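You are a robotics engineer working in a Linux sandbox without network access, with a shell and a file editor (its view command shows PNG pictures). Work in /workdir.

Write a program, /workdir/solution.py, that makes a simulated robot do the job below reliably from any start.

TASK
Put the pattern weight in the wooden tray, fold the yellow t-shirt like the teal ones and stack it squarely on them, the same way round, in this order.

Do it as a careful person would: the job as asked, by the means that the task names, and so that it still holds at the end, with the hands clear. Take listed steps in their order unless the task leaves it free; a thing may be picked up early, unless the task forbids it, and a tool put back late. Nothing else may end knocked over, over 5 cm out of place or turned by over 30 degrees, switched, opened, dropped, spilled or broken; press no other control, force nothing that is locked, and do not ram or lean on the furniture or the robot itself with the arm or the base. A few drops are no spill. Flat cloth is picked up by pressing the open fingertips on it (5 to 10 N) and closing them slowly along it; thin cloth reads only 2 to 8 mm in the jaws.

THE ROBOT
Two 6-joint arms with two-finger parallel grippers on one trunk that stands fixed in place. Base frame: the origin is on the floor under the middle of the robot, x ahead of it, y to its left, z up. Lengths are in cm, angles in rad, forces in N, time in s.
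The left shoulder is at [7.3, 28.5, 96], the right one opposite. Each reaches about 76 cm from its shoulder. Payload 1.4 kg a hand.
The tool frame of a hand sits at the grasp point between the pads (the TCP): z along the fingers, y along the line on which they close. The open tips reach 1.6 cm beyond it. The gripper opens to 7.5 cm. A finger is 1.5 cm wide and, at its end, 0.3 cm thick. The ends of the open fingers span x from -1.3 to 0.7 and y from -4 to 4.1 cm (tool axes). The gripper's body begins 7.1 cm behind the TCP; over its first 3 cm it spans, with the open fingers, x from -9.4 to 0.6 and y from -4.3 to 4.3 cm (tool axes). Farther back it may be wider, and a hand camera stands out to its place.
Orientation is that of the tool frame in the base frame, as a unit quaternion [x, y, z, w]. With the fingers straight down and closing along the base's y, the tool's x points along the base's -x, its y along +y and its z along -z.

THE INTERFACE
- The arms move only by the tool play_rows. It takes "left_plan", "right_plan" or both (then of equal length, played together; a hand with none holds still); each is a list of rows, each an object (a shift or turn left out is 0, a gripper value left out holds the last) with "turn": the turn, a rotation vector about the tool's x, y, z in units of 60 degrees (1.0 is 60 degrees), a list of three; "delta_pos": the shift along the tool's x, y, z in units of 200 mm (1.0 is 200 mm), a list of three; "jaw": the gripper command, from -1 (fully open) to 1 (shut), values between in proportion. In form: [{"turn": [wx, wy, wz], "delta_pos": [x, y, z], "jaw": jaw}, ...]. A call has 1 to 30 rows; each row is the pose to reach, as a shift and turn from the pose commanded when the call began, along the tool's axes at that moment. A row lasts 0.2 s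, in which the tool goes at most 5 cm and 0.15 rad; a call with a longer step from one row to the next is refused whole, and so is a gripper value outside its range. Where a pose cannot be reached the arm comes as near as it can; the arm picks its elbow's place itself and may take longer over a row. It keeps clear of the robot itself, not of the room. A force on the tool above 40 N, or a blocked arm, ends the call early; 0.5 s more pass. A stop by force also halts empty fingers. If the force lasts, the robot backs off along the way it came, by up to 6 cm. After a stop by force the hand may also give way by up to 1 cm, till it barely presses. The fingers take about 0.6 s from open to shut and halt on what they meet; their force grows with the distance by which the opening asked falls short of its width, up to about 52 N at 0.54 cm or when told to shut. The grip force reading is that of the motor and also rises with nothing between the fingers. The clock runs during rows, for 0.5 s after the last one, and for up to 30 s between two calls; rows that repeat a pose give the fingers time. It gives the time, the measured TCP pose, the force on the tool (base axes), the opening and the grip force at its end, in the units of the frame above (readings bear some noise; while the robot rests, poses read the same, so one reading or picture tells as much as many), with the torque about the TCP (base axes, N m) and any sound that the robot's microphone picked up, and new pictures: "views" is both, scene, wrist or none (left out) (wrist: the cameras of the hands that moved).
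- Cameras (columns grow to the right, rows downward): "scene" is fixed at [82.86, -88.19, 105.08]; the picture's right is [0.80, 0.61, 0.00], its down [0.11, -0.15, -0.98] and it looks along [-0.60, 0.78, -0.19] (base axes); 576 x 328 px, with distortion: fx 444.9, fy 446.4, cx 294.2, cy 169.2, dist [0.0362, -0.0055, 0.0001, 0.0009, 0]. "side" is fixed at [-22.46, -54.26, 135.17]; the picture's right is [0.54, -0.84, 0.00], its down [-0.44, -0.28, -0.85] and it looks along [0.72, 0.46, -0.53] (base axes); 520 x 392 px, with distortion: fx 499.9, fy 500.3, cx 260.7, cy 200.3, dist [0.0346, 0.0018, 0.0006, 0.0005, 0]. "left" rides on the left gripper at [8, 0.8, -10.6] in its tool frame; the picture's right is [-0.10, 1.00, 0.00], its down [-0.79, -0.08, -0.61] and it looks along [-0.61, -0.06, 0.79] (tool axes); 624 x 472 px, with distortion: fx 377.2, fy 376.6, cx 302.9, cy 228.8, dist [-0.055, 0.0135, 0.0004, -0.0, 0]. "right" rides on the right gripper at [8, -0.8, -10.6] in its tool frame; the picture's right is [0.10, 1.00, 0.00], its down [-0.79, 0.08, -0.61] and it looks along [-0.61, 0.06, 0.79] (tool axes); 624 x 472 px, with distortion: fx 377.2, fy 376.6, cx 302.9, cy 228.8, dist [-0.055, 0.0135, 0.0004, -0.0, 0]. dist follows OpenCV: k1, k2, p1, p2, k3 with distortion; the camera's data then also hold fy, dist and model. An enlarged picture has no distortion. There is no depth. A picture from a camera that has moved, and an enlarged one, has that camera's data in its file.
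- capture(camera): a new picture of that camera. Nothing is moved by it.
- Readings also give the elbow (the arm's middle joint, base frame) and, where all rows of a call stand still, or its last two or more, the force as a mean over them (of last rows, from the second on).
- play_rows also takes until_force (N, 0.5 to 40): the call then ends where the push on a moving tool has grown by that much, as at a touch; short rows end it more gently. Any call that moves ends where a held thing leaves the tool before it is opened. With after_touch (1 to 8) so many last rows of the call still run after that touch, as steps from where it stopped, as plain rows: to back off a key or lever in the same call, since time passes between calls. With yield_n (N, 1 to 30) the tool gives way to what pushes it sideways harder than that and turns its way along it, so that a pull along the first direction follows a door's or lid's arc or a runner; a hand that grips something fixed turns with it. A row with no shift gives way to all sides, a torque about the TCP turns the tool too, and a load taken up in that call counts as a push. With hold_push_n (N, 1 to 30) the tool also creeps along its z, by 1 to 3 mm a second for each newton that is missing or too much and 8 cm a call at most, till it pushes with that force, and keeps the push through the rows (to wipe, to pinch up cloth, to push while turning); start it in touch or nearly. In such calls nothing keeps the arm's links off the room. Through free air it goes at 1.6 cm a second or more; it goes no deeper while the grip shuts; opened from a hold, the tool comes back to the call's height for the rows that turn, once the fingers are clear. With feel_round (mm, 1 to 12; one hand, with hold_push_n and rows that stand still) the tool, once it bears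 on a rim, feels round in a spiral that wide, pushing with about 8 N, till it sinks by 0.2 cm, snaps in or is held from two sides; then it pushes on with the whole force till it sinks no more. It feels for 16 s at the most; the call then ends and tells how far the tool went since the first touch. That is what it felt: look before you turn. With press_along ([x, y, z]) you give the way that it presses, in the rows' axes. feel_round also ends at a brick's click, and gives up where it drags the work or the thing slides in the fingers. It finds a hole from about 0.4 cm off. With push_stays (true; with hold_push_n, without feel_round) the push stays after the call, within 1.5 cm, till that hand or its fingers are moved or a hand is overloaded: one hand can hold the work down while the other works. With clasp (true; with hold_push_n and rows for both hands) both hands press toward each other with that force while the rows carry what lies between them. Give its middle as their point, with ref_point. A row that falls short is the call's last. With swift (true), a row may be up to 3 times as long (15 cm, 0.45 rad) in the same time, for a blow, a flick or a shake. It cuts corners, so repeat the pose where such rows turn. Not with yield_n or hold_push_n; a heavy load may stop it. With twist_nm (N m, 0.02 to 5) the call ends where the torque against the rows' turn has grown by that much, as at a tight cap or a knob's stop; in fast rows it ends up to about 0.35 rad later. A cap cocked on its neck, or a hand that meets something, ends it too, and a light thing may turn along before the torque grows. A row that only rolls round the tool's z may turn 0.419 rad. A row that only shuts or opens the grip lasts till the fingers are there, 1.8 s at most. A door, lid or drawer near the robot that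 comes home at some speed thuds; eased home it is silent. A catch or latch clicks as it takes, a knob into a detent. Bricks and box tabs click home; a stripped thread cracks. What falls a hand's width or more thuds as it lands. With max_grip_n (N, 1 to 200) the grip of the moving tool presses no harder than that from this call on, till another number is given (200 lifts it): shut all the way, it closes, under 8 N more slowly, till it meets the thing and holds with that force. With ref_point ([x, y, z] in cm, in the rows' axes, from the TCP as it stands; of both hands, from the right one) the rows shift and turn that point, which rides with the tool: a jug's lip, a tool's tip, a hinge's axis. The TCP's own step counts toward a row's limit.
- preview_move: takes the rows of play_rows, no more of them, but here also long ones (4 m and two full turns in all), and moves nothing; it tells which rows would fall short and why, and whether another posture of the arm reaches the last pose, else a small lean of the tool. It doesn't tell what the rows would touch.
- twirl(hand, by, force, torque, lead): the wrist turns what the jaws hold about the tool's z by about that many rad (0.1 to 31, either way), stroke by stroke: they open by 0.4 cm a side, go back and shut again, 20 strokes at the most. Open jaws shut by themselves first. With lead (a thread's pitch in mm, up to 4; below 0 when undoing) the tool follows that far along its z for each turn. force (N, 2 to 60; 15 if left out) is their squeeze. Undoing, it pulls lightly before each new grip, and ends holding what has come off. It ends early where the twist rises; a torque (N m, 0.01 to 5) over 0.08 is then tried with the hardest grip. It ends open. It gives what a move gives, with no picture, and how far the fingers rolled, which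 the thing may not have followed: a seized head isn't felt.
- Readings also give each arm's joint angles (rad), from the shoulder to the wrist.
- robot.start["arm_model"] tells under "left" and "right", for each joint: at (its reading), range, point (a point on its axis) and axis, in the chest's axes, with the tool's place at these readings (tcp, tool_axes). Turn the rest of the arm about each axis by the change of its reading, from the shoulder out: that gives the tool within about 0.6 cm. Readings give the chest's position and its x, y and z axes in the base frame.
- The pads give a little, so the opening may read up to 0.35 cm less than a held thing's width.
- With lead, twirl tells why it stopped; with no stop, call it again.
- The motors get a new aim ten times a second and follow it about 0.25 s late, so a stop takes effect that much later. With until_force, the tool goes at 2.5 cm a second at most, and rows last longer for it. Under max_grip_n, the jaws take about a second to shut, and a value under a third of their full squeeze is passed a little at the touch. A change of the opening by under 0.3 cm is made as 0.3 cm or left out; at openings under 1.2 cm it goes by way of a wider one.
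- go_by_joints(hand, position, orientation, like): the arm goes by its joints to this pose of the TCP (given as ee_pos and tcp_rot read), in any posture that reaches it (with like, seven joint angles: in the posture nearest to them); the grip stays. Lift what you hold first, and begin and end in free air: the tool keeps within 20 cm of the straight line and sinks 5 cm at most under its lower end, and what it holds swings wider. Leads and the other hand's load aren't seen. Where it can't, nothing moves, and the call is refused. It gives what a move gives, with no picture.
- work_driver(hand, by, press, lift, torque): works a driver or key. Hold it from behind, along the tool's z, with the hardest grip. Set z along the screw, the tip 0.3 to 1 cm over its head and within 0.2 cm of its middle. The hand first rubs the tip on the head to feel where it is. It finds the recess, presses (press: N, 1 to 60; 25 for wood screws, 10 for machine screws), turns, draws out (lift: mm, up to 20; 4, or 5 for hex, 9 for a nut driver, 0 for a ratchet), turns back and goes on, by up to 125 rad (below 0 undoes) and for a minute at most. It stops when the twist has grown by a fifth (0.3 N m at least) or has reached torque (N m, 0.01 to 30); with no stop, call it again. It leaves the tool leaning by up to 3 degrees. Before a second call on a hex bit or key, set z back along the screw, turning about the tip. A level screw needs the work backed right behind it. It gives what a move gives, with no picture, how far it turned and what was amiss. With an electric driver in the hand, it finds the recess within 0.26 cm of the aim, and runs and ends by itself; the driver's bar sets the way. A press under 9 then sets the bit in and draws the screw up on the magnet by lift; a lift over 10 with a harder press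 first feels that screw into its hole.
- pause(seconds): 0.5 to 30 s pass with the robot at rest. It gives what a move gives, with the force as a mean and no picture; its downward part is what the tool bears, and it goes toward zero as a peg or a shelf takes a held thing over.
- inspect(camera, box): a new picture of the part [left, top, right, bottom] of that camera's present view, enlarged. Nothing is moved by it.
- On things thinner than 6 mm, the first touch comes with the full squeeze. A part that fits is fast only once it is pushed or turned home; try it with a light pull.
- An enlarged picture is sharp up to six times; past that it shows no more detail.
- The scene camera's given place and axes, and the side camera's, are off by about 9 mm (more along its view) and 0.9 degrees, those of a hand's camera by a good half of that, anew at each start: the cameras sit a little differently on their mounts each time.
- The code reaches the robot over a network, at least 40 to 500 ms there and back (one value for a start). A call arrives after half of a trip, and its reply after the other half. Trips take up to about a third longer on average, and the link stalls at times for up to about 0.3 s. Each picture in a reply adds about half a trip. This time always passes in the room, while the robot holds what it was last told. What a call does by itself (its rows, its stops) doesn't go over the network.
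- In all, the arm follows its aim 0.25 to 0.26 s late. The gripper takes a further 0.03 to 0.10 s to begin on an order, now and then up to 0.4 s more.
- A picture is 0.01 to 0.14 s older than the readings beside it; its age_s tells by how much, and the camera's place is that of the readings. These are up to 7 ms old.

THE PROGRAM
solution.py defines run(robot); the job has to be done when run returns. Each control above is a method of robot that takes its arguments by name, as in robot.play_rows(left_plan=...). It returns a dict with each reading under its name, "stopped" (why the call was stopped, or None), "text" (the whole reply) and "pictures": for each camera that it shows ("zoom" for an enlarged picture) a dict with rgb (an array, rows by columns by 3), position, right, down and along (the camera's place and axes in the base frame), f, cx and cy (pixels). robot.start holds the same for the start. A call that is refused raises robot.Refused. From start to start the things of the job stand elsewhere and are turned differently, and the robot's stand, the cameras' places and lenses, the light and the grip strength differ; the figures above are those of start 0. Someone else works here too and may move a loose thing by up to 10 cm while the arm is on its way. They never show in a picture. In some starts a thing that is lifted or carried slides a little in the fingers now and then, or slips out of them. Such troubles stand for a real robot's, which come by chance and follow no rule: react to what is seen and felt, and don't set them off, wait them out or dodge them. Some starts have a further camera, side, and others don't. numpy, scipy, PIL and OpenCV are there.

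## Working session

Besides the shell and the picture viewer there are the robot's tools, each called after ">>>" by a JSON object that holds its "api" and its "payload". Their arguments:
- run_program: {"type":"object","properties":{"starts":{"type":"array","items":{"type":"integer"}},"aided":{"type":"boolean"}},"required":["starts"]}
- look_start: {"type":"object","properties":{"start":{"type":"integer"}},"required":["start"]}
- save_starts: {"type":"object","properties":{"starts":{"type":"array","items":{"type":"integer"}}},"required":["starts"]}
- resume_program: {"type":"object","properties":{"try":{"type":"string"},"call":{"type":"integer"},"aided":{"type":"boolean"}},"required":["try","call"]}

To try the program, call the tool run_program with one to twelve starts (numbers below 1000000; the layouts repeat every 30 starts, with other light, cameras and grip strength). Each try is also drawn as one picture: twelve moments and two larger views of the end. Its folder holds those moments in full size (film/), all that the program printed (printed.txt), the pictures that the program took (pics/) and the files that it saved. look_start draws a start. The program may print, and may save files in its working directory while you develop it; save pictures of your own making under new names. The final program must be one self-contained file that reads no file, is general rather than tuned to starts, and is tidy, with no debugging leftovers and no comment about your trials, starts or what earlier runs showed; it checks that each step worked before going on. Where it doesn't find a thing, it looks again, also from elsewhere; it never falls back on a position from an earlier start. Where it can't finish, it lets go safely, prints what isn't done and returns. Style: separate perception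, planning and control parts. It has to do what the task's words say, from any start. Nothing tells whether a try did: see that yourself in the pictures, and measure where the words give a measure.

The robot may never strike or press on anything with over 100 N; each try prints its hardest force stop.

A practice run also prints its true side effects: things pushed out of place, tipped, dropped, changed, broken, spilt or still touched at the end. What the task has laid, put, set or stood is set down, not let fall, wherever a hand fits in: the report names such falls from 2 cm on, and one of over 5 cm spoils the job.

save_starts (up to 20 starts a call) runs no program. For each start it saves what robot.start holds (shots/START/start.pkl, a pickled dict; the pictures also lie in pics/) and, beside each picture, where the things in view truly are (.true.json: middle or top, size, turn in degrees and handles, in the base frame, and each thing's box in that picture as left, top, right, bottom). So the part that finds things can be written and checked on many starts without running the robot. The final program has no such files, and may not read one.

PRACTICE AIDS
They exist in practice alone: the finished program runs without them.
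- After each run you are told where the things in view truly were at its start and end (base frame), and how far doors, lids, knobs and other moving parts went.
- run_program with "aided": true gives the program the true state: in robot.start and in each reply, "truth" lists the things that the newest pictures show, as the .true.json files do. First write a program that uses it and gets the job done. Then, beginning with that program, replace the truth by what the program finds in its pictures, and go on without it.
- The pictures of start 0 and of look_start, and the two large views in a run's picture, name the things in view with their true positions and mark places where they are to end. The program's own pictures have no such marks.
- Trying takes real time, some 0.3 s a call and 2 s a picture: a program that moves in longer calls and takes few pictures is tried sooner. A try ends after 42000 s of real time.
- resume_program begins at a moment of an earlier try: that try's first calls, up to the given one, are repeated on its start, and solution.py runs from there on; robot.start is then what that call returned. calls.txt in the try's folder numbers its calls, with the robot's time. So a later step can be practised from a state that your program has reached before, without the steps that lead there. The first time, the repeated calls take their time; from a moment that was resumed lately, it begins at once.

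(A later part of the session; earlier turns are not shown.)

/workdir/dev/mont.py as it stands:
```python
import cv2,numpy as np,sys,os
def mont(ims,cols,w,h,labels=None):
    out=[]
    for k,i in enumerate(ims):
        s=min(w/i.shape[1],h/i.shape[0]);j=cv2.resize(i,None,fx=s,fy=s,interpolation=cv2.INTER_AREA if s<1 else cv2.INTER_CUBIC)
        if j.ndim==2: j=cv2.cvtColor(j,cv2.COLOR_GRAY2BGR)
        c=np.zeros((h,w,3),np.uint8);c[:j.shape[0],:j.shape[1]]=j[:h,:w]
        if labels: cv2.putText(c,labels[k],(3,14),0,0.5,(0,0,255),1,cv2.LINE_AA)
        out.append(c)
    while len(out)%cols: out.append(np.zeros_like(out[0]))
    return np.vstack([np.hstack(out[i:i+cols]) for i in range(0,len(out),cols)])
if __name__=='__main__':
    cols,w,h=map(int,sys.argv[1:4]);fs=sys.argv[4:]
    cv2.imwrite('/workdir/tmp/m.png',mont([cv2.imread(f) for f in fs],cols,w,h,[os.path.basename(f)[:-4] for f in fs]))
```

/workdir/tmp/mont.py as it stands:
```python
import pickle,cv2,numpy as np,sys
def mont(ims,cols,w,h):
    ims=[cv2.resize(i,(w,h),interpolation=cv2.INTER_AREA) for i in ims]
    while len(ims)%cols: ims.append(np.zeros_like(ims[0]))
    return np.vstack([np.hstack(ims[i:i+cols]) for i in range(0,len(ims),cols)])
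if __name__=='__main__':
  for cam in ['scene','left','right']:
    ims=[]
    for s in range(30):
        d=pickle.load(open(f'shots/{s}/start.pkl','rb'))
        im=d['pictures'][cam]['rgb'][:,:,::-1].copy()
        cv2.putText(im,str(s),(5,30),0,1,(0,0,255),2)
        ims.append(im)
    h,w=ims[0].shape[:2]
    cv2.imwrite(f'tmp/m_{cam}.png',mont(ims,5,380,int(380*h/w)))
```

```bash
cd /workdir/runs; for k in 6 11 19 10; do echo == $k; grep -v -E '^(  |Traceback|<run)' 017_start$k/log.txt | tail -5 | cut -c1-420; done; echo == 7; grep -v -E '^(  |Traceback|<run)' 017_start7/log.txt | tail -20 | cut -c1-200
```

```text
== 6
79 t219 +1.0 R601 shift/glide/follow |l [53.3  1.5  7.7] e[ -0.2  -0.4 -10. ] F[-5  2  0] w3.95 |r [34.8  1.2  9.3] e[-1.6 -0.9 -8.2] F[-2 -1 -2] w3.99 g4  left hand out of reach, approached as far as the arm can: row 1 (row 1: the arm would meet the other arm; short by 2.6 cm and 0.052 rad)

During handling of the above exception, another exception occurred:


== 11
86 t223 +1.9 R543 twist/pinch/follow |l [59.9  5.5  0.2] e[ 0.6 -0.4  1.2] F[-1  0  2] w0.38 |r [ 62.9 -14.8  -0.4] e[0.3 0.3 0.6] F[-1 -1  6] w0.35 g7 
87 t225 +2.3 R584 twist/glide/follow |l [44.1 -6.5 40.1] e[0.2 0.1 0.8] F[ 4 -3  5] w0.35 |r [ 51.7 -24.2  40.1] e[-0.5  0.3  0.8] F[2 0 3] w0.35 g11 
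88 t228 +2.9 R624 twist/glide/follow |l [34.6 -0.8  0.8] e[ 0.4 -0.5  0.8] F[ 0 -1  4] w0.35 |r [52.7 -3.1  0. ] e[-1.1 -0.4  0. ] F[-6 -3  1] w0.35 g2 
89 t230 +1.4 R643 twist/release/jaws |l [34.6 -0.9  0.9] e[ 0.4 -0.6  0.9] F[ 0 -1  1] w3.94 |r [53.5 -2.5  0.1] e[-0.3  0.2  0.1] F[3 2 1] w3.94 g2  left hand out of reach, approached as far as the arm can: row 1 (row 1: the arm can't take that pose from this posture; short by 0.0 cm and 0.052 rad)

== 19
88 t231 +1.5 R515 twist/pinch/follow |l [63.   7.2  0.2] e[ 0.3 -0.4  1.2] F[-2  0  4] w0.40 |r [ 62.2 -12.9   0. ] e[0.6 0.3 1. ] F[-1  0  5] w0.32 g7 
89 t233 +2.6 R556 twist/glide/follow |l [44.  -5.7 38.8] e[ 0.1 -0.5 -0.5] F[ 2 -2  2] w0.40 |r [ 52.4 -22.7  39.1] e[ 0.4  0.  -0.2] F[ 0  0 -3] w0.32 g12 
90 t236 +3.1 R606 twist/glide/follow |l [34.9  0.5  0.7] e[ 0.5 -0.7  0.7] F[ 0 -2 10] w0.40 |r [53.1 -1.5  0.3] e[-0.5 -0.3  0.3] F[-5 -3  2] w0.32 g2 
91 t238 +1.9 R637 twist/release/jaws |l [35.   0.3  1. ] e[ 0.6 -0.8  1. ] F[0 1 1] w3.99 |r [53.  -1.4  0.3] e[-0.6 -0.2  0.3] F[0 1 0] w4.01 g2  left hand out of reach, approached as far as the arm can: row 1 (row 1: the arm can't take that pose from this posture; short by 0.0 cm and 0.07 rad)

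== 10
232 t580 +0.9 R2159 shift/glide/follow |l [45.8 11.  10.2] e[-1.1  1.2 -8.9] F[ 0  1 -2] w3.97 |r [47.  -6.3  8.9] e[ 0.4  0.3 -9.6] F[-5 -2 -1] w3.94 g3  right hand out of reach, approached as far as the arm can: row 1 (row 1: the arm would meet the other arm; short by 4.3 cm and 0.105 rad)

During handling of the above exception, another exception occurred:


== 7
16 t47 +9.5 R65 pick_up/go/travel |l [ 27.7 -24.8  11.9] e[-0.3 -0.1 -0.1] F[-2  6 -1] w7.50 
17 t49 +1.8 R69 pick_up/glide/follow |l [ 27.3 -24.5   7.8] e[-0.7  0.2 -0.2] F[0 0 1] w7.50 
18 t51 +1.7 R70 pick_up/glide/follow |l [ 27.5 -24.9   3.9] e[-0.7  0.2 -0.6] F[-3  9  0] w7.50 
19 t53 +2.1 R71 pick_up/glide/follow |l [ 27.6 -25.1   0.8] e[-0.5 -0.2  0.5] F[0 0 2] w7.50 
20 t54 +1.8 R73 move_on/pick_up/jaws |l [ 27.7 -25.    0.7] e[-0.4 -0.1  0.5] F[ 1 -4  5] w4.60 
21 t56 +1.2 R75 carry/glide/follow |l [ 27.6 -24.6   1. ] e[-0.5  0.3 -1.3] F[ 0  1 -4] w4.60 
22 t57 +1.6 R76 move_on/carry/follow |l [ 21.8 -17.3   1.1] e[ 1.8 -7.3 -1.2] F[ 2 -5 -1] w4.60  left hand out of reach, approached as far as the arm can: row 5 (row 5: the arm would meet the robot's 
23 t58 +1.2 R77 body/let_go/jaws |l [ 21.8 -17.5   1.6] e[ 0.1 -0.2  0.5] F[ 3 -6 -2] w7.47 
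24 t60 +1.6 R79 shift/glide/follow |l [ 21.8 -17.4  14.5] e[ 0.1 -0.   1.4] F[ 0  1 -3] w7.50 
25 t62 +2.4 R80 let_go/rest/travel |l [25.6 30.6 24.7] e[1.3 0.1 0.5] F[ 2 -1  2] w7.50 
26 t63 +0.9 R80 let_go/rest/anchor |l [24.1 30.8 24.4] e[-0.2  0.3  0.2] F[2 1 2] w7.50 
27 t67 +3.6 R83 chart/photograph/travel |l [ 21.7 -15.9  32.1] e[ 0.   0.4 -0.3] F[-2  4 -3] w7.50 
28 t70 +2.8 R84 photograph/rest/travel |l [24.6 30.4 24.6] e[ 0.3 -0.1  0.4] F[ 1 -1  2] w7.50 
29 t73 +3.0 R86 chart/photograph/travel |r [ 33.  -25.4  26. ] e[-0.1 -0.1 -0.2] F[-2 -3 -2] w7.50 
30 t75 +2.1 R88 chart/photograph/travel |r [ 34.  -19.1  26. ] e[ 0.  -0.1 -0.2] F[-3 -3 -2] w7.50 
31 t78 +3.1 R90 photograph/rest/travel |r [ 22.9 -38.   24.6] e[-0.2  0.2  0.1] F[3 0 3] w7.50 
32 t81 +2.9 R92 chart/photograph/travel |l [34.6 35.  30.2] e[ 0.   0.  -0.3] F[-2 -4 -2] w7.50 
33 t83 +2.5 R93 chart/photograph/travel |l [33.9 20.2 25.9] e[ 0.1 -0.  -0.2] F[-3  1 -2] w7.50 
34 t88 +4.6 R96 chart/photograph/travel |l [39.6 23.2 33.8] e[ 0.1  0.2 -0.4] F[-2  2 -2] w7.50 
```

```bash
cd /workdir/dev; cat > mm.py <<'E'
from mont import *
import glob,re
run,pat,cols,w=sys.argv[1],sys.argv[2],int(sys.argv[3]),int(sys.argv[4]);ks=sys.argv[5:]
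ims=[];lab=[]
for d in ([f'../runs/{run}_start{k}' for k in ks] or sorted(glob.glob(f'../runs/{run}_start*'),key=lambda s:int(s.split('start')[1]))):
    for f in sorted(glob.glob(d+'/ch*.png')):
        n=os.path.basename(f)[:-4]
        if re.search(pat,n): i=cv2.imread(f);c=i.shape[0]//14;ims.append(i[c:-c,c:-c]);lab.append(d.split('start')[1]+' '+n[2:])
cv2.imwrite('/workdir/tmp/m.png',mont(ims,cols,w,w,lab));print(len(ims))
E
python3 mm.py 017 '_r[0-9]|twist' 7 225 10 14 16 25 15 24 26 21
```

```text
33
```

View /workdir/tmp/m.png

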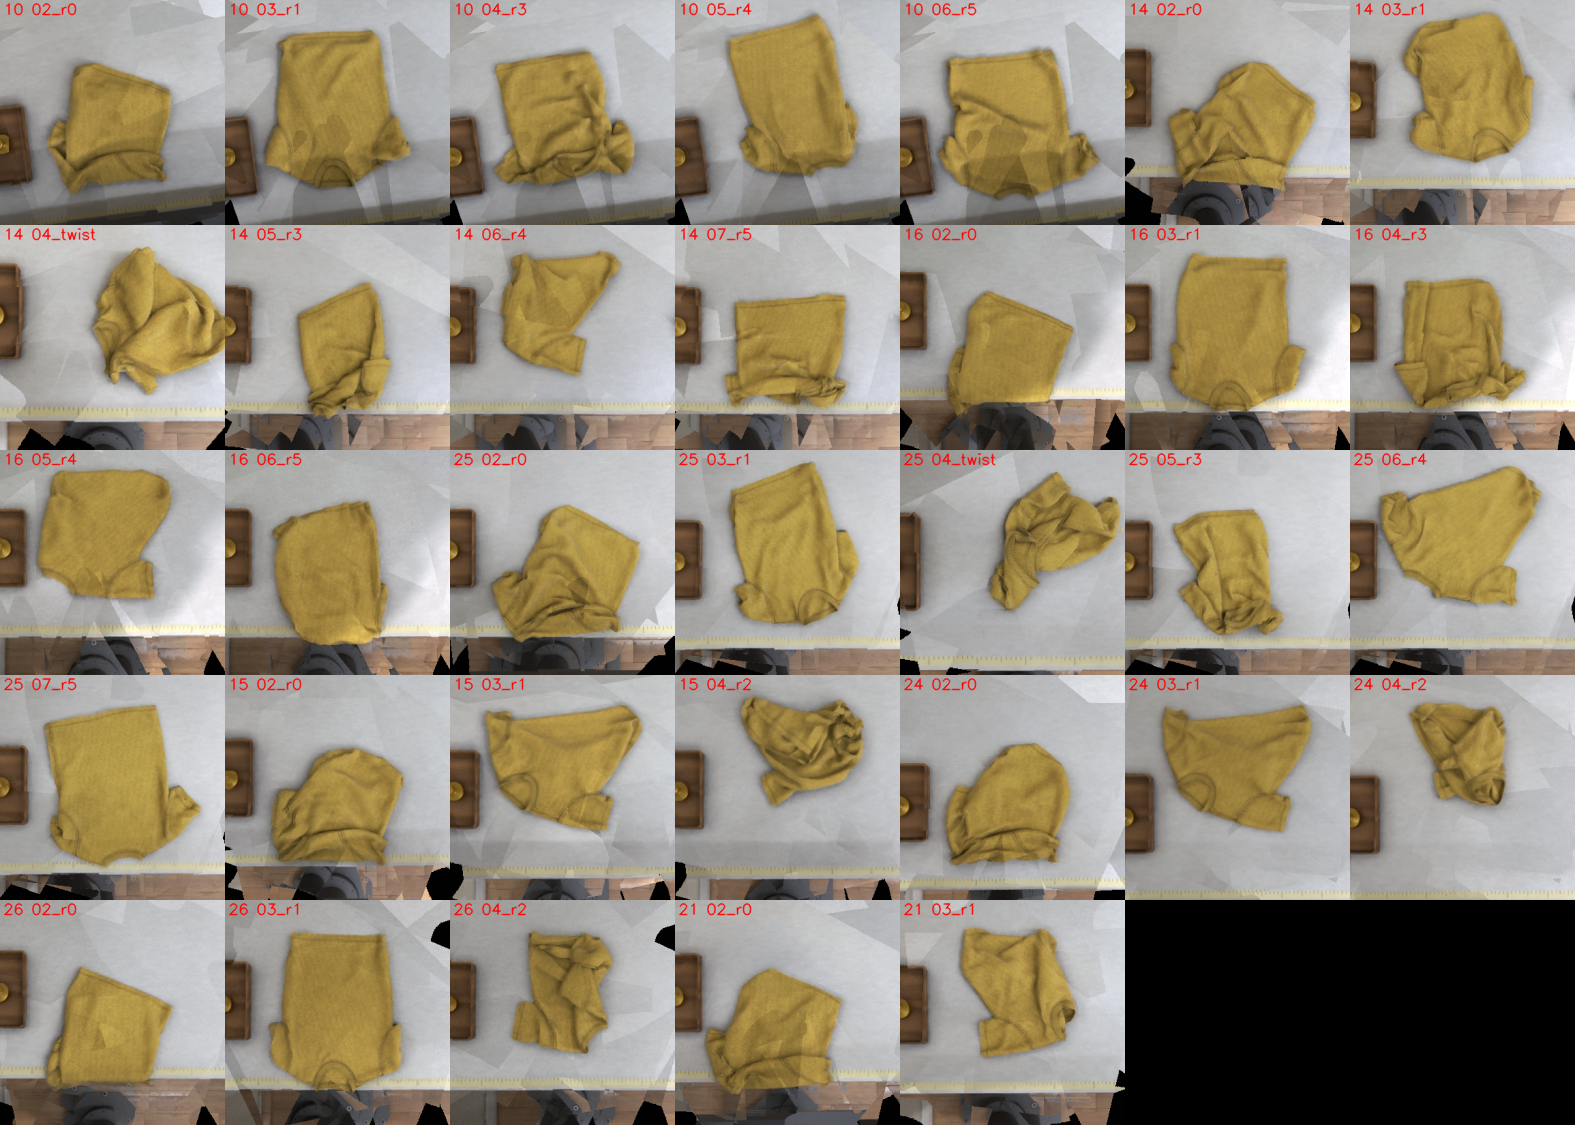

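```bash
cd /workdir; ls; ls dev dev/src; wc -l dev/src/* dev/x7.py dev/harness.py; ls runs | tail -30
```

```text
dev
pics
runs
shots
solution.py
start0
tmp
dev:
a1.py
a2.py
a3.py
ba0.py
ba1.py
ba2.py
ba3.py
base.py
build.sh
c1.py
c2.py
c3.py
c4.py
chk.py
e1.py
e2.py
e3.py
e4.py
ed.py
fake.py
harness.py
kin0.py
lay.py
ld.py
lib.py
mm.py
mont.py
ortho.py
p1.py
p2.py
show.py
src
src_v1
sv.py
sv0.py
sv1.py
t0.py
t1.py
t2.py
t3.py
t4.py
t5.py
t6.py
t7.py
t8.py
t9.py
x1.py
x2.py
x3.py
x4.py
x5.py
x6.py
x7.py

dev/src:
a_head.py
b_kin.py
c_calib.py
d_map.py
e_shirt.py
f_plan.py
f_push.py
g_ctrl.py
h_job.py
i_shirt.py
   18 dev/src/a_head.py
  170 dev/src/b_kin.py
  169 dev/src/c_calib.py
  290 dev/src/d_map.py
   55 dev/src/e_shirt.py
  287 dev/src/f_plan.py
  107 dev/src/f_push.py
  159 dev/src/g_ctrl.py
  196 dev/src/h_job.py
   77 dev/src/i_shirt.py
  203 dev/x7.py
   60 dev/harness.py
 1791 total
015_start14
015_start15
015_start16
015_start19
015_start21
015_start24
015_start25
015_start26
015_start6
015_start7
016_start0
016_start11
016_start14
016_start16
016_start19
016_start25
016_start26
016_start7
017_start10
017_start11
017_start14
017_start15
017_start16
017_start19
017_start21
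017_start24
017_start25
017_start26
017_start6
017_start7
```

```bash
cd /workdir/dev; cat x7.py; cat harness.py
```

```text
def face_truth():
    t = DEV.truth.get('yellow t-shirt'); return t and 'own_corners' in t and round(cv2.contourArea(np.array(t['own_corners'], np.float32)[:, :2].copy(), True))
def teal():
    return ' '.join('%s(%.1f %.1f %.0f)' % (k[-1], *t['centre'][:2], t['yaw'] + 90) for k, t in sorted(DEV.truth.items()) if 'teal' in k)
def show(p): return {h[0]: (q.tip[:2], np.degrees(q.angles()).round().astype(int)) for h, q in p.items()}
class Cloth:
    def __init__(self, bench, P):
        self.bench, self.arms, self.reach, self.P, self.H = bench, bench.arms, bench.reach, P, ClothHands(bench)
        self.site = choose_site(bench.table, [bench.tray, bench.pile]); log('site', self.site)
        self.centre = self.site.world((19, 0)); self.res = []
    def paint(self, F, pts=None):
        if dry(self.arms.robot): self.arms.robot.paint(F.world(PATTERN.outline if pts is None else pts))
    def look(self, tag, centre=None, radius=26, count=5, angle=None, height=0.8, hands=HANDS):
        b = self.bench
        chart = b.chart(self.centre if centre is None else centre, radius, count, height, 6, hands)
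        b.cloth = Patch(chart, find_cloth(chart, [(b.weight, WEIGHT_RADIUS + 1)]))
        dump_chart(chart, tag); self.score = 0
        if angle is not None:
            self.frame, self.score = PATTERN.fit(b.cloth, angle + np.radians(np.arange(-54, 55, 6)))
            self.res.append((shirt_truth()[0], face_truth() > 0))
        log('LOOK', tag, shirt_truth(), face_truth(), 'area', round(b.cloth.area), 'score', round(self.score), getattr(self, 'frame', None))
        return b.cloth
    def take(self, places, w, rise=6.0, slack=1.2, closing=None):
        if closing is None: closing = bearing(places['left'] - places['right'])
        for k in range(4):
            poses = pinch_poses(self.reach, places, closing, slack)
            if poses is None:
                places = {h: p - 2 * heading(self.site.angle) for h, p in places.items()}; log('UNREACHABLE'); continue
            log('PINCH', show(poses))
            try:
                self.H.pinch(poses, w, rise); return poses
            except Blocked as e:
                log('MISS', e); self.H.release(list(poses), w)
                places = {h: p + (h not in self.H.holding()) * 1.0 * unit(self.bench.cloth.middle - p) for h, p in places.items()}
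        raise Unfinished('pinch')
    def limit(self, span, us, z, most, width=None):
        for u in us:
            w = span.at(self.site, u, z, width); p = self.reach.settle(w)
            if p and max(q.slant() for q in p.values()) < most: return u
        return us[-1]
    def hang(self, poses, u0, H, rise):
        span = Span(poses); span.width = max(span.width - 0.5, 16)
        self.arms.glide([shifted(poses, rise * UP), span.at(self.site, u0, H)], 35, settle=1)
        if not dry(self.arms.robot): span.width = self.H.stretch(lambda d: span.at(self.site, u0, H, d), span.width)
        log('HANG', span.width, DEV.truth.get('yellow t-shirt', {}).get('own_corners'))
        return span
    def relay(self, places, drag, drop, heap=False, near=None, slack=1.2):
        P = self.P; poses = self.take(places, P['w'], 10.0 if heap else 6.0, 0.5 if heap else slack); span = Span(poses); H = drop + 4
        edge = -self.bench.table.local(self.site.origin)[0]
        if drag:
            u1 = self.limit(span, np.arange(38.5 - drop if near is None else near, 12, 0.5), 0, 0.4)
            u0 = self.limit(span, np.arange(u1 + drop + P['over'], 20, -1.0), H, 1.45)
        else:
            u1 = self.limit(span, np.arange(drop, 20, -0.5), 0, 0.72)
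            u0 = self.limit(span, np.arange(max(u1 - drop - P['over'], edge - 3), 10, 1.0), H, 1.0)
        log('LAY', u0, u1, H)
        span = self.hang(poses, u0, H, 10 if heap else 4); s = np.sign(u1 - u0)
        self.arms.glide([span.at(self.site, u, z) for u, z in ((u0 + s * 0.5, drop + 1), (u1 - s * 2.5, 1.5), (u1, 0.0))], P['v'], settle=1)
        self.H.release(HANDS, P['w'])
    def twist(self, places, drop):
        P = self.P; poses = self.take(places, P['w']); span = Span(poses); H = drop + 2; S = self.site
        spot = np.array([max(44, self.bench.table.origin[0] + 15), np.clip(S.world((15, 0))[1] + 3, -6, 6)])
        def st(shift, a, z):
            w = span.at(Frame(spot + shift, a), 0, z); return {h: Pose(p.tip, outward(h, p.tip)) for h, p in w.items()}
        span.width = max(span.width - 1.5, 19); a = P['ta']
        self.arms.glide([shifted(poses, 4 * UP), st((4, -14), 0.3 * a, H)], 35)
        self.arms.glide([st((3, -13), 0.55 * a, 22), st((0, -9), 0.85 * a, 11), st((0, -2), a, 1.5), st((0, 0), a, 0)], 30, settle=1)
        tips = {other_hand(h): self.arms.tip(h)[:2] for h in HANDS}
        self.H.release(HANDS, P['w'])
        if P.get('tlook'): self.look('twist', spot, 20, 3)
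        else: self.arms.rest()
        return tips
    def corner(self, F, along, y, w, limit, ins=1.2, mid=19.0, out=-0.4):
        c = self.bench.cloth; x, side = along * heading(F.angle), np.sign(y) * heading(F.angle + math.pi / 2)
        start = c.exit(F.world((mid, y)), x, 24) - ins * x
        return c.exit(start, side, limit) - (w / 2 - out - 0.8) * side
    def two(self, pts): return dict(zip(HANDS, sorted(pts, key=lambda p: -self.site.local(p)[1])))
    def hem(self): return self.two([self.corner(self.frame, -1, s * 10.5, self.P['w'], 7) for s in (1, -1)])
    def shoulders(self): return self.two([self.corner(self.frame, 1, s * self.P['sy'], self.P['w'], 3.5, 1.3, 26) for s in (1, -1)])
    def fold_in(self, s, xs, line):
        """pinch the outline at these places along the shirt, and mirror them in the fold line"""
        F, c, w, P = self.frame, self.bench.cloth, self.P['wf'], self.P; side = s * heading(F.angle + math.pi / 2); opts = []
        for back in (0, 2, 4, 6, 8):
            pts = [c.exit(F.world((x + (back if x < 8 else 0), s * 6)), side, 18) - (w / 2 - P['out']) * side for x in xs]
            goals = [F.world((x, s * (2 * line - (y - w / 2) + 0.3))) for x, y in F.local(pts) * (1, s)]
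            for hands in itertools.permutations(HANDS, len(xs)):
                poses = pinch_poses(self.reach, dict(zip(hands, pts)), bearing(side), 1.6)
                ends = poses and self.reach.settle({h: Pose(at_height(g, 1), poses[h].yaw, poses[h].tilt) for h, g in zip(hands, goals)})
                if ends: opts.append((sum(abs(p.tilt) + 3 * abs(p.lean) + 2 * abs(wrap(p.yaw + math.pi / 2 - bearing(side), math.pi)) + 0.003 * reach_distance(h, p.tip) for d in (poses, ends) for h, p in d.items()), poses, dict(zip(hands, goals))))
            if opts: break
        if not opts or (len(xs) == 2 and min(o[0] for o in opts) > 6.5): log('NOFOLD', xs, [o[0] for o in opts]); return False
        cost, poses, goals = min(opts, key=lambda o: o[0]); log('FOLD', s, xs, cost, F.local(pts).tolist(), show(poses))
        try:
            self.H.pinch(poses, w); self.H.swing_over(poses, goals, 1.0, P['lean'], 16)
        except Blocked as e:
            log('MISS', e); self.bench.let_go(); self.arms.rest(); return False
        self.H.release(list(poses), 2.0); return True
    def sides(self):
        P, F = self.P, self.frame; c = self.bench.cloth
        hem = {s: F.local(c.exit(F.world((19, s * 10.5)), -heading(F.angle), 24))[0] + P['hin'] for s in (1, -1)}
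        for s in (1, -1):
            if not (P.get('both') and self.fold_in(s, [P['sx'], hem[s]], P['line'])): self.fold_in(s, [P['sx']], P['line']); hem[s] = [hem[s]]
        self.look('s1', radius=23, count=3)
        for s in (1, -1):
            if isinstance(hem[s], list): self.fold_in(s, hem[s], P['line'] - 0.3)
        self.paint(F, [(0, 9), (36, 9), (38.5, 4), (38.5, -4), (36, -9), (0, -9)])
        for k in range(2):
            c = self.look('strip', radius=23, count=3); L = F.local(c.outline); done = True
            for s in (1, -1):
                x, y = (L * (1, s))[np.argmax(L[:, 1] * s)]; log('worst', s, x, y)
                if y > P['line'] + 2.3 and k < 1: self.fold_in(s, [np.clip(x, 2, 33)], P['line']); done = False
            if done: break
    def half(self):
        F, w, P = self.frame, 3.0, self.P; L = F.local(self.bench.cloth.outline); ends = np.percentile(L[:, 0], [1, 99]); fold = ends[1] - 19.6
        mid = np.mean(np.percentile(L[(L[:, 0] > 8) & (L[:, 0] < 30), 1], [10, 90])); log('strip', ends, mid)
        x = heading(F.angle); pts = [self.bench.cloth.exit(F.world((26, s * P['hy'])), x, 24) - 1.2 * x for s in (1, -1)]
        poses = self.take(self.two(pts), w)
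        goals = {h: F.world((2 * fold - F.local(p.tip[:2])[0] + 1.5, F.local(p.tip[:2])[1])) for h, p in poses.items()}
        for k in range(8):
            if self.reach.settle({h: Pose(at_height(goals[h], 2.5), p.yaw, 0.5, p.lean) for h, p in poses.items()}): break
            goals = {h: g + x for h, g in goals.items()}; log('SHORT')
        self.H.swing_over(poses, goals, 2.5, 0.0, 22); self.H.release(HANDS, 3.0)
        return F.world((fold - 9.5, mid))
    def see_pile(self, guess, loaded=False, count=2):
        b = self.bench; ch = b.chart(guess.origin, 13, count, 6.0 if loaded else 3.6, 6, ('right',))
        if dry(self.arms.robot): return guess
        mask = blobs(opened(is_teal(ch.tones) | is_yellow(ch.tones), 1.2 * ch.scale))[0] if loaded else find_teal(ch)
        box = square_up(ch.outline(mask), guess.angle); log('SEE', box.frame.origin, round(math.degrees(box.frame.angle)), box.size, teal())
        if loaded: dump_chart(ch, 'ride')
        return box.frame
    def slide_pile(self, F, miss, lead, tol, obstacles, loaded=False):
        b, arms = self.bench, self.arms; pu = Pusher(self.reach, 'right', lead); right = b.table.local(self.home.origin)[1] - 8
        def crowding(states, touch):
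            found = [8 - b.table.local(states[..., :2])[..., 0], 27 - touch[..., 0], right - b.table.local(states[..., :2])[..., 1]]
            for o in obstacles:
                found += [5 - o.distance(touch), 3.5 - np.min([o.distance(on_pile(states, u, v)) for u, v in itertools.product((-9.6, 0, 9.6), (-8.6, 0, 8.6))], axis=0)]
            return np.maximum(found, 0).sum(0)
        for k in range(10):
            state = np.array([*F.origin, F.angle])
            if miss(state) < tol: break
            plan = pu.plan(F, miss, crowding); log('PLAN', miss(state), [(int(s.quarter), float(s.offset), float(s.distance)) for s in plan])
            if not plan: break
            st = plan[0]; after = pu.advance(state, np.array(st.quarter), np.array(st.offset), np.array(st.distance))[0]
            rows, w = pu.rows(F, Stroke(st.quarter, st.offset, st.distance + 0.6)); log('PUSH', show(rows[0]), show(rows[-1]), 'w %.1f' % w, 'expect', after[:2], round(math.degrees(after[2])))
            arms.rest(['left']); arms.go(shifted(rows[0], 10 * UP), w, settle=1); arms.glide(rows[:1], 14)
            arms.follow(rows[1:], settle=1); back = rows[-3]['right'].tip - rows[-1]['right'].tip
            arms.glide([shifted(rows[-1], back), shifted(rows[-1], back + 10 * UP)], 15)
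            F = self.see_pile(Frame(after[:2], after[2]), loaded)
        return F
    def stack(self, packet, pile):
        P, arms = self.P, self.arms; F, size, c = packet.frame, packet.size, self.bench.cloth; w = P['wp']; x, y = heading(F.angle), heading(F.angle + math.pi / 2)
        if P['pp'] == 'side':
            pts = [c.exit(c.exit(F.world((0, s * 6)), -x) + 1.3 * x, s * y, 5) - s * (w / 2 - P['pout']) * y for s in (1, -1)]; closing = None
        else:
            pts = [c.exit(F.world((0, s * 7.0)), -x) + (w / 2 - P['pout']) * x for s in (1, -1)]; closing = F.angle
        poses = self.take(self.two(pts), w, 8.0, 2.0, closing)
        local = {h: F.local(p.tip[:2]) for h, p in poses.items()}; turn = wrap(pile.angle - F.angle); fold = -size[0] / 2
        inset = np.mean([l[0] for l in local.values()]) - fold if P['pp'] == 'side' else 0.7
        def at(G, u, z, turn):
            return {h: Pose(at_height(G.world((u, local[h][1])), z), p.yaw + turn, p.tilt, p.lean) for h, p in poses.items()}
        end = -PILE_SIZE[0] / 2 + inset; L = 19.5; top = PILE_HEIGHT + L + 3
        u0 = next((u for u in np.arange(end + L + P['pover'], 0, -1.0) if self.reach.settle(at(pile, u, top, turn))), 0); log('STACK', u0, end, turn)
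        arms.glide([shifted(poses, 3 * UP), at(F, fold + 10, 17, 0), at(F, fold + 10, top, 0)], 20, views='both')
        arms.glide([at(pile, u0, top, turn)], 20, settle=2, views='both')
        arms.glide([at(pile, u0 - 0.5, top - 3, turn), at(pile, end + 2, PILE_HEIGHT + 2.5, turn), at(pile, end, PILE_HEIGHT + P['pz'], turn)], 14, settle=1, views='both')
        self.H.release(HANDS, w)
VAR = {k: i for i, k in enumerate((6, 7, 10, 11, 14, 15, 16, 19, 21, 24, 25, 26))}
PS = [dict(tw='hem', tlook=1, both=1), dict(tw='sh', tlook=1, sx=21.5), dict(tw='sh', sy=13, pp='front'), dict(tw='hem', sx=21.5, hy=4.5, pout=1.0),
      dict(tw='sh', ta=-1.45, tlook=1, both=1, sx=24, pp='front', wp=3.0), dict(tw='hem', ta=-1.45, wf=2.0, out=0.6, sy=15), dict(tw='sh', L3=1, sx=24, wp=3.0), dict(tw='hem', L3=1, both=1, hy=7.0, pp='front', pout=1.2),
      dict(tw='sh', sy=15, v=15, lean=0.9, pz=0.0), dict(tw='hem', sx=24, lean=0.3, wp=5.0, pover=4), dict(tw='sh', tlook=1, L3=1, sx=21.5, wf=4.0, hy=4.5), dict(tw='hem', sy=13, over=8, v=35, pp='front', wp=5.0)]
def body(robot):
    k = int(os.environ.get('K', VAR.get(DEV.layout, 0)))
    P = {**dict(w=4.0, wf=3.0, lean=0.6, hin=1.5, sx=26.0, sy=9.5, over=3, v=25, ta=1.45, out=0.4, line=8.3, hy=6.0, pp='side', wp=4.0, pout=0.5, pover=2, pz=0.5), **PS[k]}
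    print(k, *PS[k].values()); log(P)
    b = Bench(robot); b.survey()
    if not dry(robot): WeightStep(b).run()
    else: robot.weight = False
    C = Cloth(b, P); S = C.site; back = Frame(S.world((38.5, 0)), S.angle + math.pi)
    cloth = C.look('heap', b.cloth.middle, 15, 3)
    C.relay(C.two([cloth.inner_point(p, 1.2) for p in far_corners(cloth)]), True, 37.5, True, -1.0)
    C.paint(Frame(S.world((34, 0)), back.angle)); C.look('r0', S.world((16, 0)), angle=back.angle)
    C.relay(C.hem(), False, 37.3); C.paint(back); C.look('r1', angle=back.angle)
    if P['tw'] == 'hem':
        C.relay(C.twist(C.hem(), 37.3), False, 37.3, slack=0.3); C.look('r2', angle=back.angle)
        C.relay(C.shoulders(), True, 34.2)
    else:
        C.relay(C.twist(C.shoulders(), 34.2), True, 34.2, slack=0.3)
    C.look('r3', angle=back.angle)
    if P.get('L3') or (not dry(robot) and shirt_truth()[0] < 0.78):
        C.relay(C.hem(), False, 37.3); C.look('r4', angle=back.angle)
        if not dry(robot) and shirt_truth()[0] < 0.82: C.relay(C.shoulders(), True, 34.2); C.look('r5', angle=back.angle)
    print(C.res); C.sides(); m = C.half()
    C.paint(Frame(m, S.angle), [(9.5, 9), (9.5, -9), (-9.5, -9), (-9.5, 9)])
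    c = C.look('half', m, 14, 3, height=2.0); packet = square_up(c.outline, C.frame.angle + math.pi); log('packet', packet)
    t = DEV.truth['folded teal t-shirt']; b.arms.rest(); t0 = teal()
    home = C.home = C.see_pile(Frame(b.pile.frame.origin, wrap(math.radians(t['yaw'] + 90))), count=3)
    pile = C.slide_pile(home, laying_miss, 0.0, 1.0, [packet, b.tray])
    C.stack(packet, pile)
    ch = b.chart(pile.origin, 14, 4, 6.0, 8); dump_chart(ch, 'laid'); b.arms.rest()
    def miss(s): return np.linalg.norm(s[..., :2] - home.origin, axis=-1) + 12 * np.abs(wrap(s[..., 2] - home.angle))
    pile = C.slide_pile(pile, miss, 0.25, 2.2, [b.tray], True)
    dump_chart(b.chart(pile.origin, 14, 3, 6.0, 8, ('right',)), 'end'); b.arms.rest(); print(t0, '>', teal())
def run(robot): devrun(robot, body)


# ---- development harness (not part of the final program) ----
import pickle, time, traceback, json, os
np.set_printoptions(precision=1, suppress=True, linewidth=200)
LAYOUT={(52.6, -12.9): 0, (48.0, -8.1): 1, (53.7, -11.4): 2, (51.2, -7.0): 3, (35.7, 31.7): 4, (57.3, -4.3): 5, (55.1, 7.0): 6, (35.6, -0.3): 7, (41.2, -18.2): 8, (35.4, -7.8): 9, (40.2, -7.5): 10, (46.4, -7.7): 11, (52.1, -7.2): 12, (56.8, -6.1): 13, (49.8, -4.9): 14, (41.9, -11.3): 15, (46.1, -3.0): 16, (47.7, -18.1): 17, (53.0, -20.6): 18, (45.9, -5.0): 19, (39.4, -9.4): 20, (48.7, 0.9): 21, (49.3, -9.4): 22, (35.7, 27.2): 23, (43.2, -4.5): 24, (53.9, -4.4): 25, (51.4, -0.3): 26, (59.3, 6.5): 27, (56.9, -11.8): 28, (60.3, -8.5): 29}
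class DEV:
    f = None; t0 = time.time(); n = 0; truth = {}; nchart = 0; bench = None; tag = ''
def log(*a):
    if DEV.f is None: DEV.f = open('log.txt', 'w')
    print(*a, file=DEV.f, flush=True)
def note_truth(r):
    for t in r.get('truth') or []:
        if 'centre' in t: DEV.truth[t['name'] + ('0' if 'teal' in t['name'] and t['centre'][2] < 76 else '')] = t
def rgb_of(t):
    g = t[..., 2]; return np.clip(np.exp(np.stack([g - t[..., 1], g, g + t[..., 0]], -1)) * 190 - 8, 0, 255).astype(np.uint8)
def caller():
    st = [f.name for f in traceback.extract_stack()]
    skip = {'caller', 'call', 'send', 'play', 'run', 'take', '<module>', '_run_code', '_run_module_as_main', 'main', '_take', '<lambda>', 'devrun'}
    return '/'.join([s for s in st if s not in skip][-3:])
_take = Arms.take
def take(self, r):
    ts = self.reply['time_s']; _take(self, r); DEV.n += 1; note_truth(r); s = ''
    for h in HANDS:
        if h in getattr(DEV, 'moved', HANDS):
            p, R = self.reach.models[h].tool(self.aim[h], 0); p = p + TIP_Z * R[:, 2]
            s += f" |{h[0]} {self.tip(h) - (0, 0, 74)} e{self.tip(h) - p} F{np.round(r[h + '_ft_force']).astype(int)} w{r[h + '_gripper_width']:.2f}"
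    if len(getattr(DEV, 'moved', HANDS)) == 2: s += ' g%.0f' % arm_gap(self.q)
    extra = [l for l in r['text'].split('\n') if any(w in l for w in ('out of reach', 'leant', 'sound', 'heard'))]
    log(f"{DEV.n} t{r['time_s']:.0f} +{r['time_s'] - ts:.1f} R{time.time() - DEV.t0:.0f} {caller()}{s}", r['stopped'] or '', *extra)
Arms.take = take
_send = Arms.send
def send(self, rows, options):
    DEV.moved = list(rows[0][0]); _send(self, rows, options)
Arms.send = send
def slim(v):
    return dict(hand=v.hand, q=v.q, way=v.way, other_q=v.other_q, jpg=cv2.imencode('.png', v.rgb)[1], lens=v.lens, dist=v.dist, mount=v.mount, place=v.place, axes=v.axes, free=np.packbits(v.free) if v.free is not None else None)
def dump_chart(ch, tag):
    DEV.nchart += 1; name = f'ch{DEV.nchart:02d}_{tag}'
    cv2.imwrite(name + '.png', rgb_of(ch.tones))
    pickle.dump(dict(views=[slim(v) for v in ch.views], frame=(ch.frame.origin, ch.frame.angle), shape=ch.shape, scale=ch.scale, height=ch.height, truth=dict(DEV.truth), call=DEV.n, whites=DEV.bench.eyes.whites), open(name + '.pkl', 'wb'))
    log('CHART', name, 'call', DEV.n)
_settle = Bench.settle_in
def settle_in(self, views):
    DEV.bench = self
    pickle.dump([slim(v) for v in views], open('survey.pkl', 'wb'))
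    _settle(self, views); dump_chart(self.cloth.chart, 'survey') if 0 else None
    log('misfit', self.eyes.misfit, 'friction', [np.degrees(f).round(2).tolist() for f in self.arms.friction.values()], 'options', len(self.viewpoints.options))
    log('weight', self.weight, DEV.truth.get('pattern weight', {}).get('centre'), 'tray', self.tray, 'table', self.table)
Bench.settle_in = settle_in
def devrun(robot, body):
    note_truth(robot.start)
    y = DEV.truth.get('yellow t-shirt'); DEV.layout = y and LAYOUT.get(tuple(y['centre'][:2]))
    try: body(robot)
    except Exception:
        log(traceback.format_exc()); print(traceback.format_exc()[-200:])
    print('real %.0f' % (time.time() - DEV.t0))
def dry(robot): return type(robot).__name__ == 'Fake'
def shirt_truth():
    t = DEV.truth.get('yellow t-shirt'); return t and (t['lies_open'], round(t['top_z'] - 74, 1))
```

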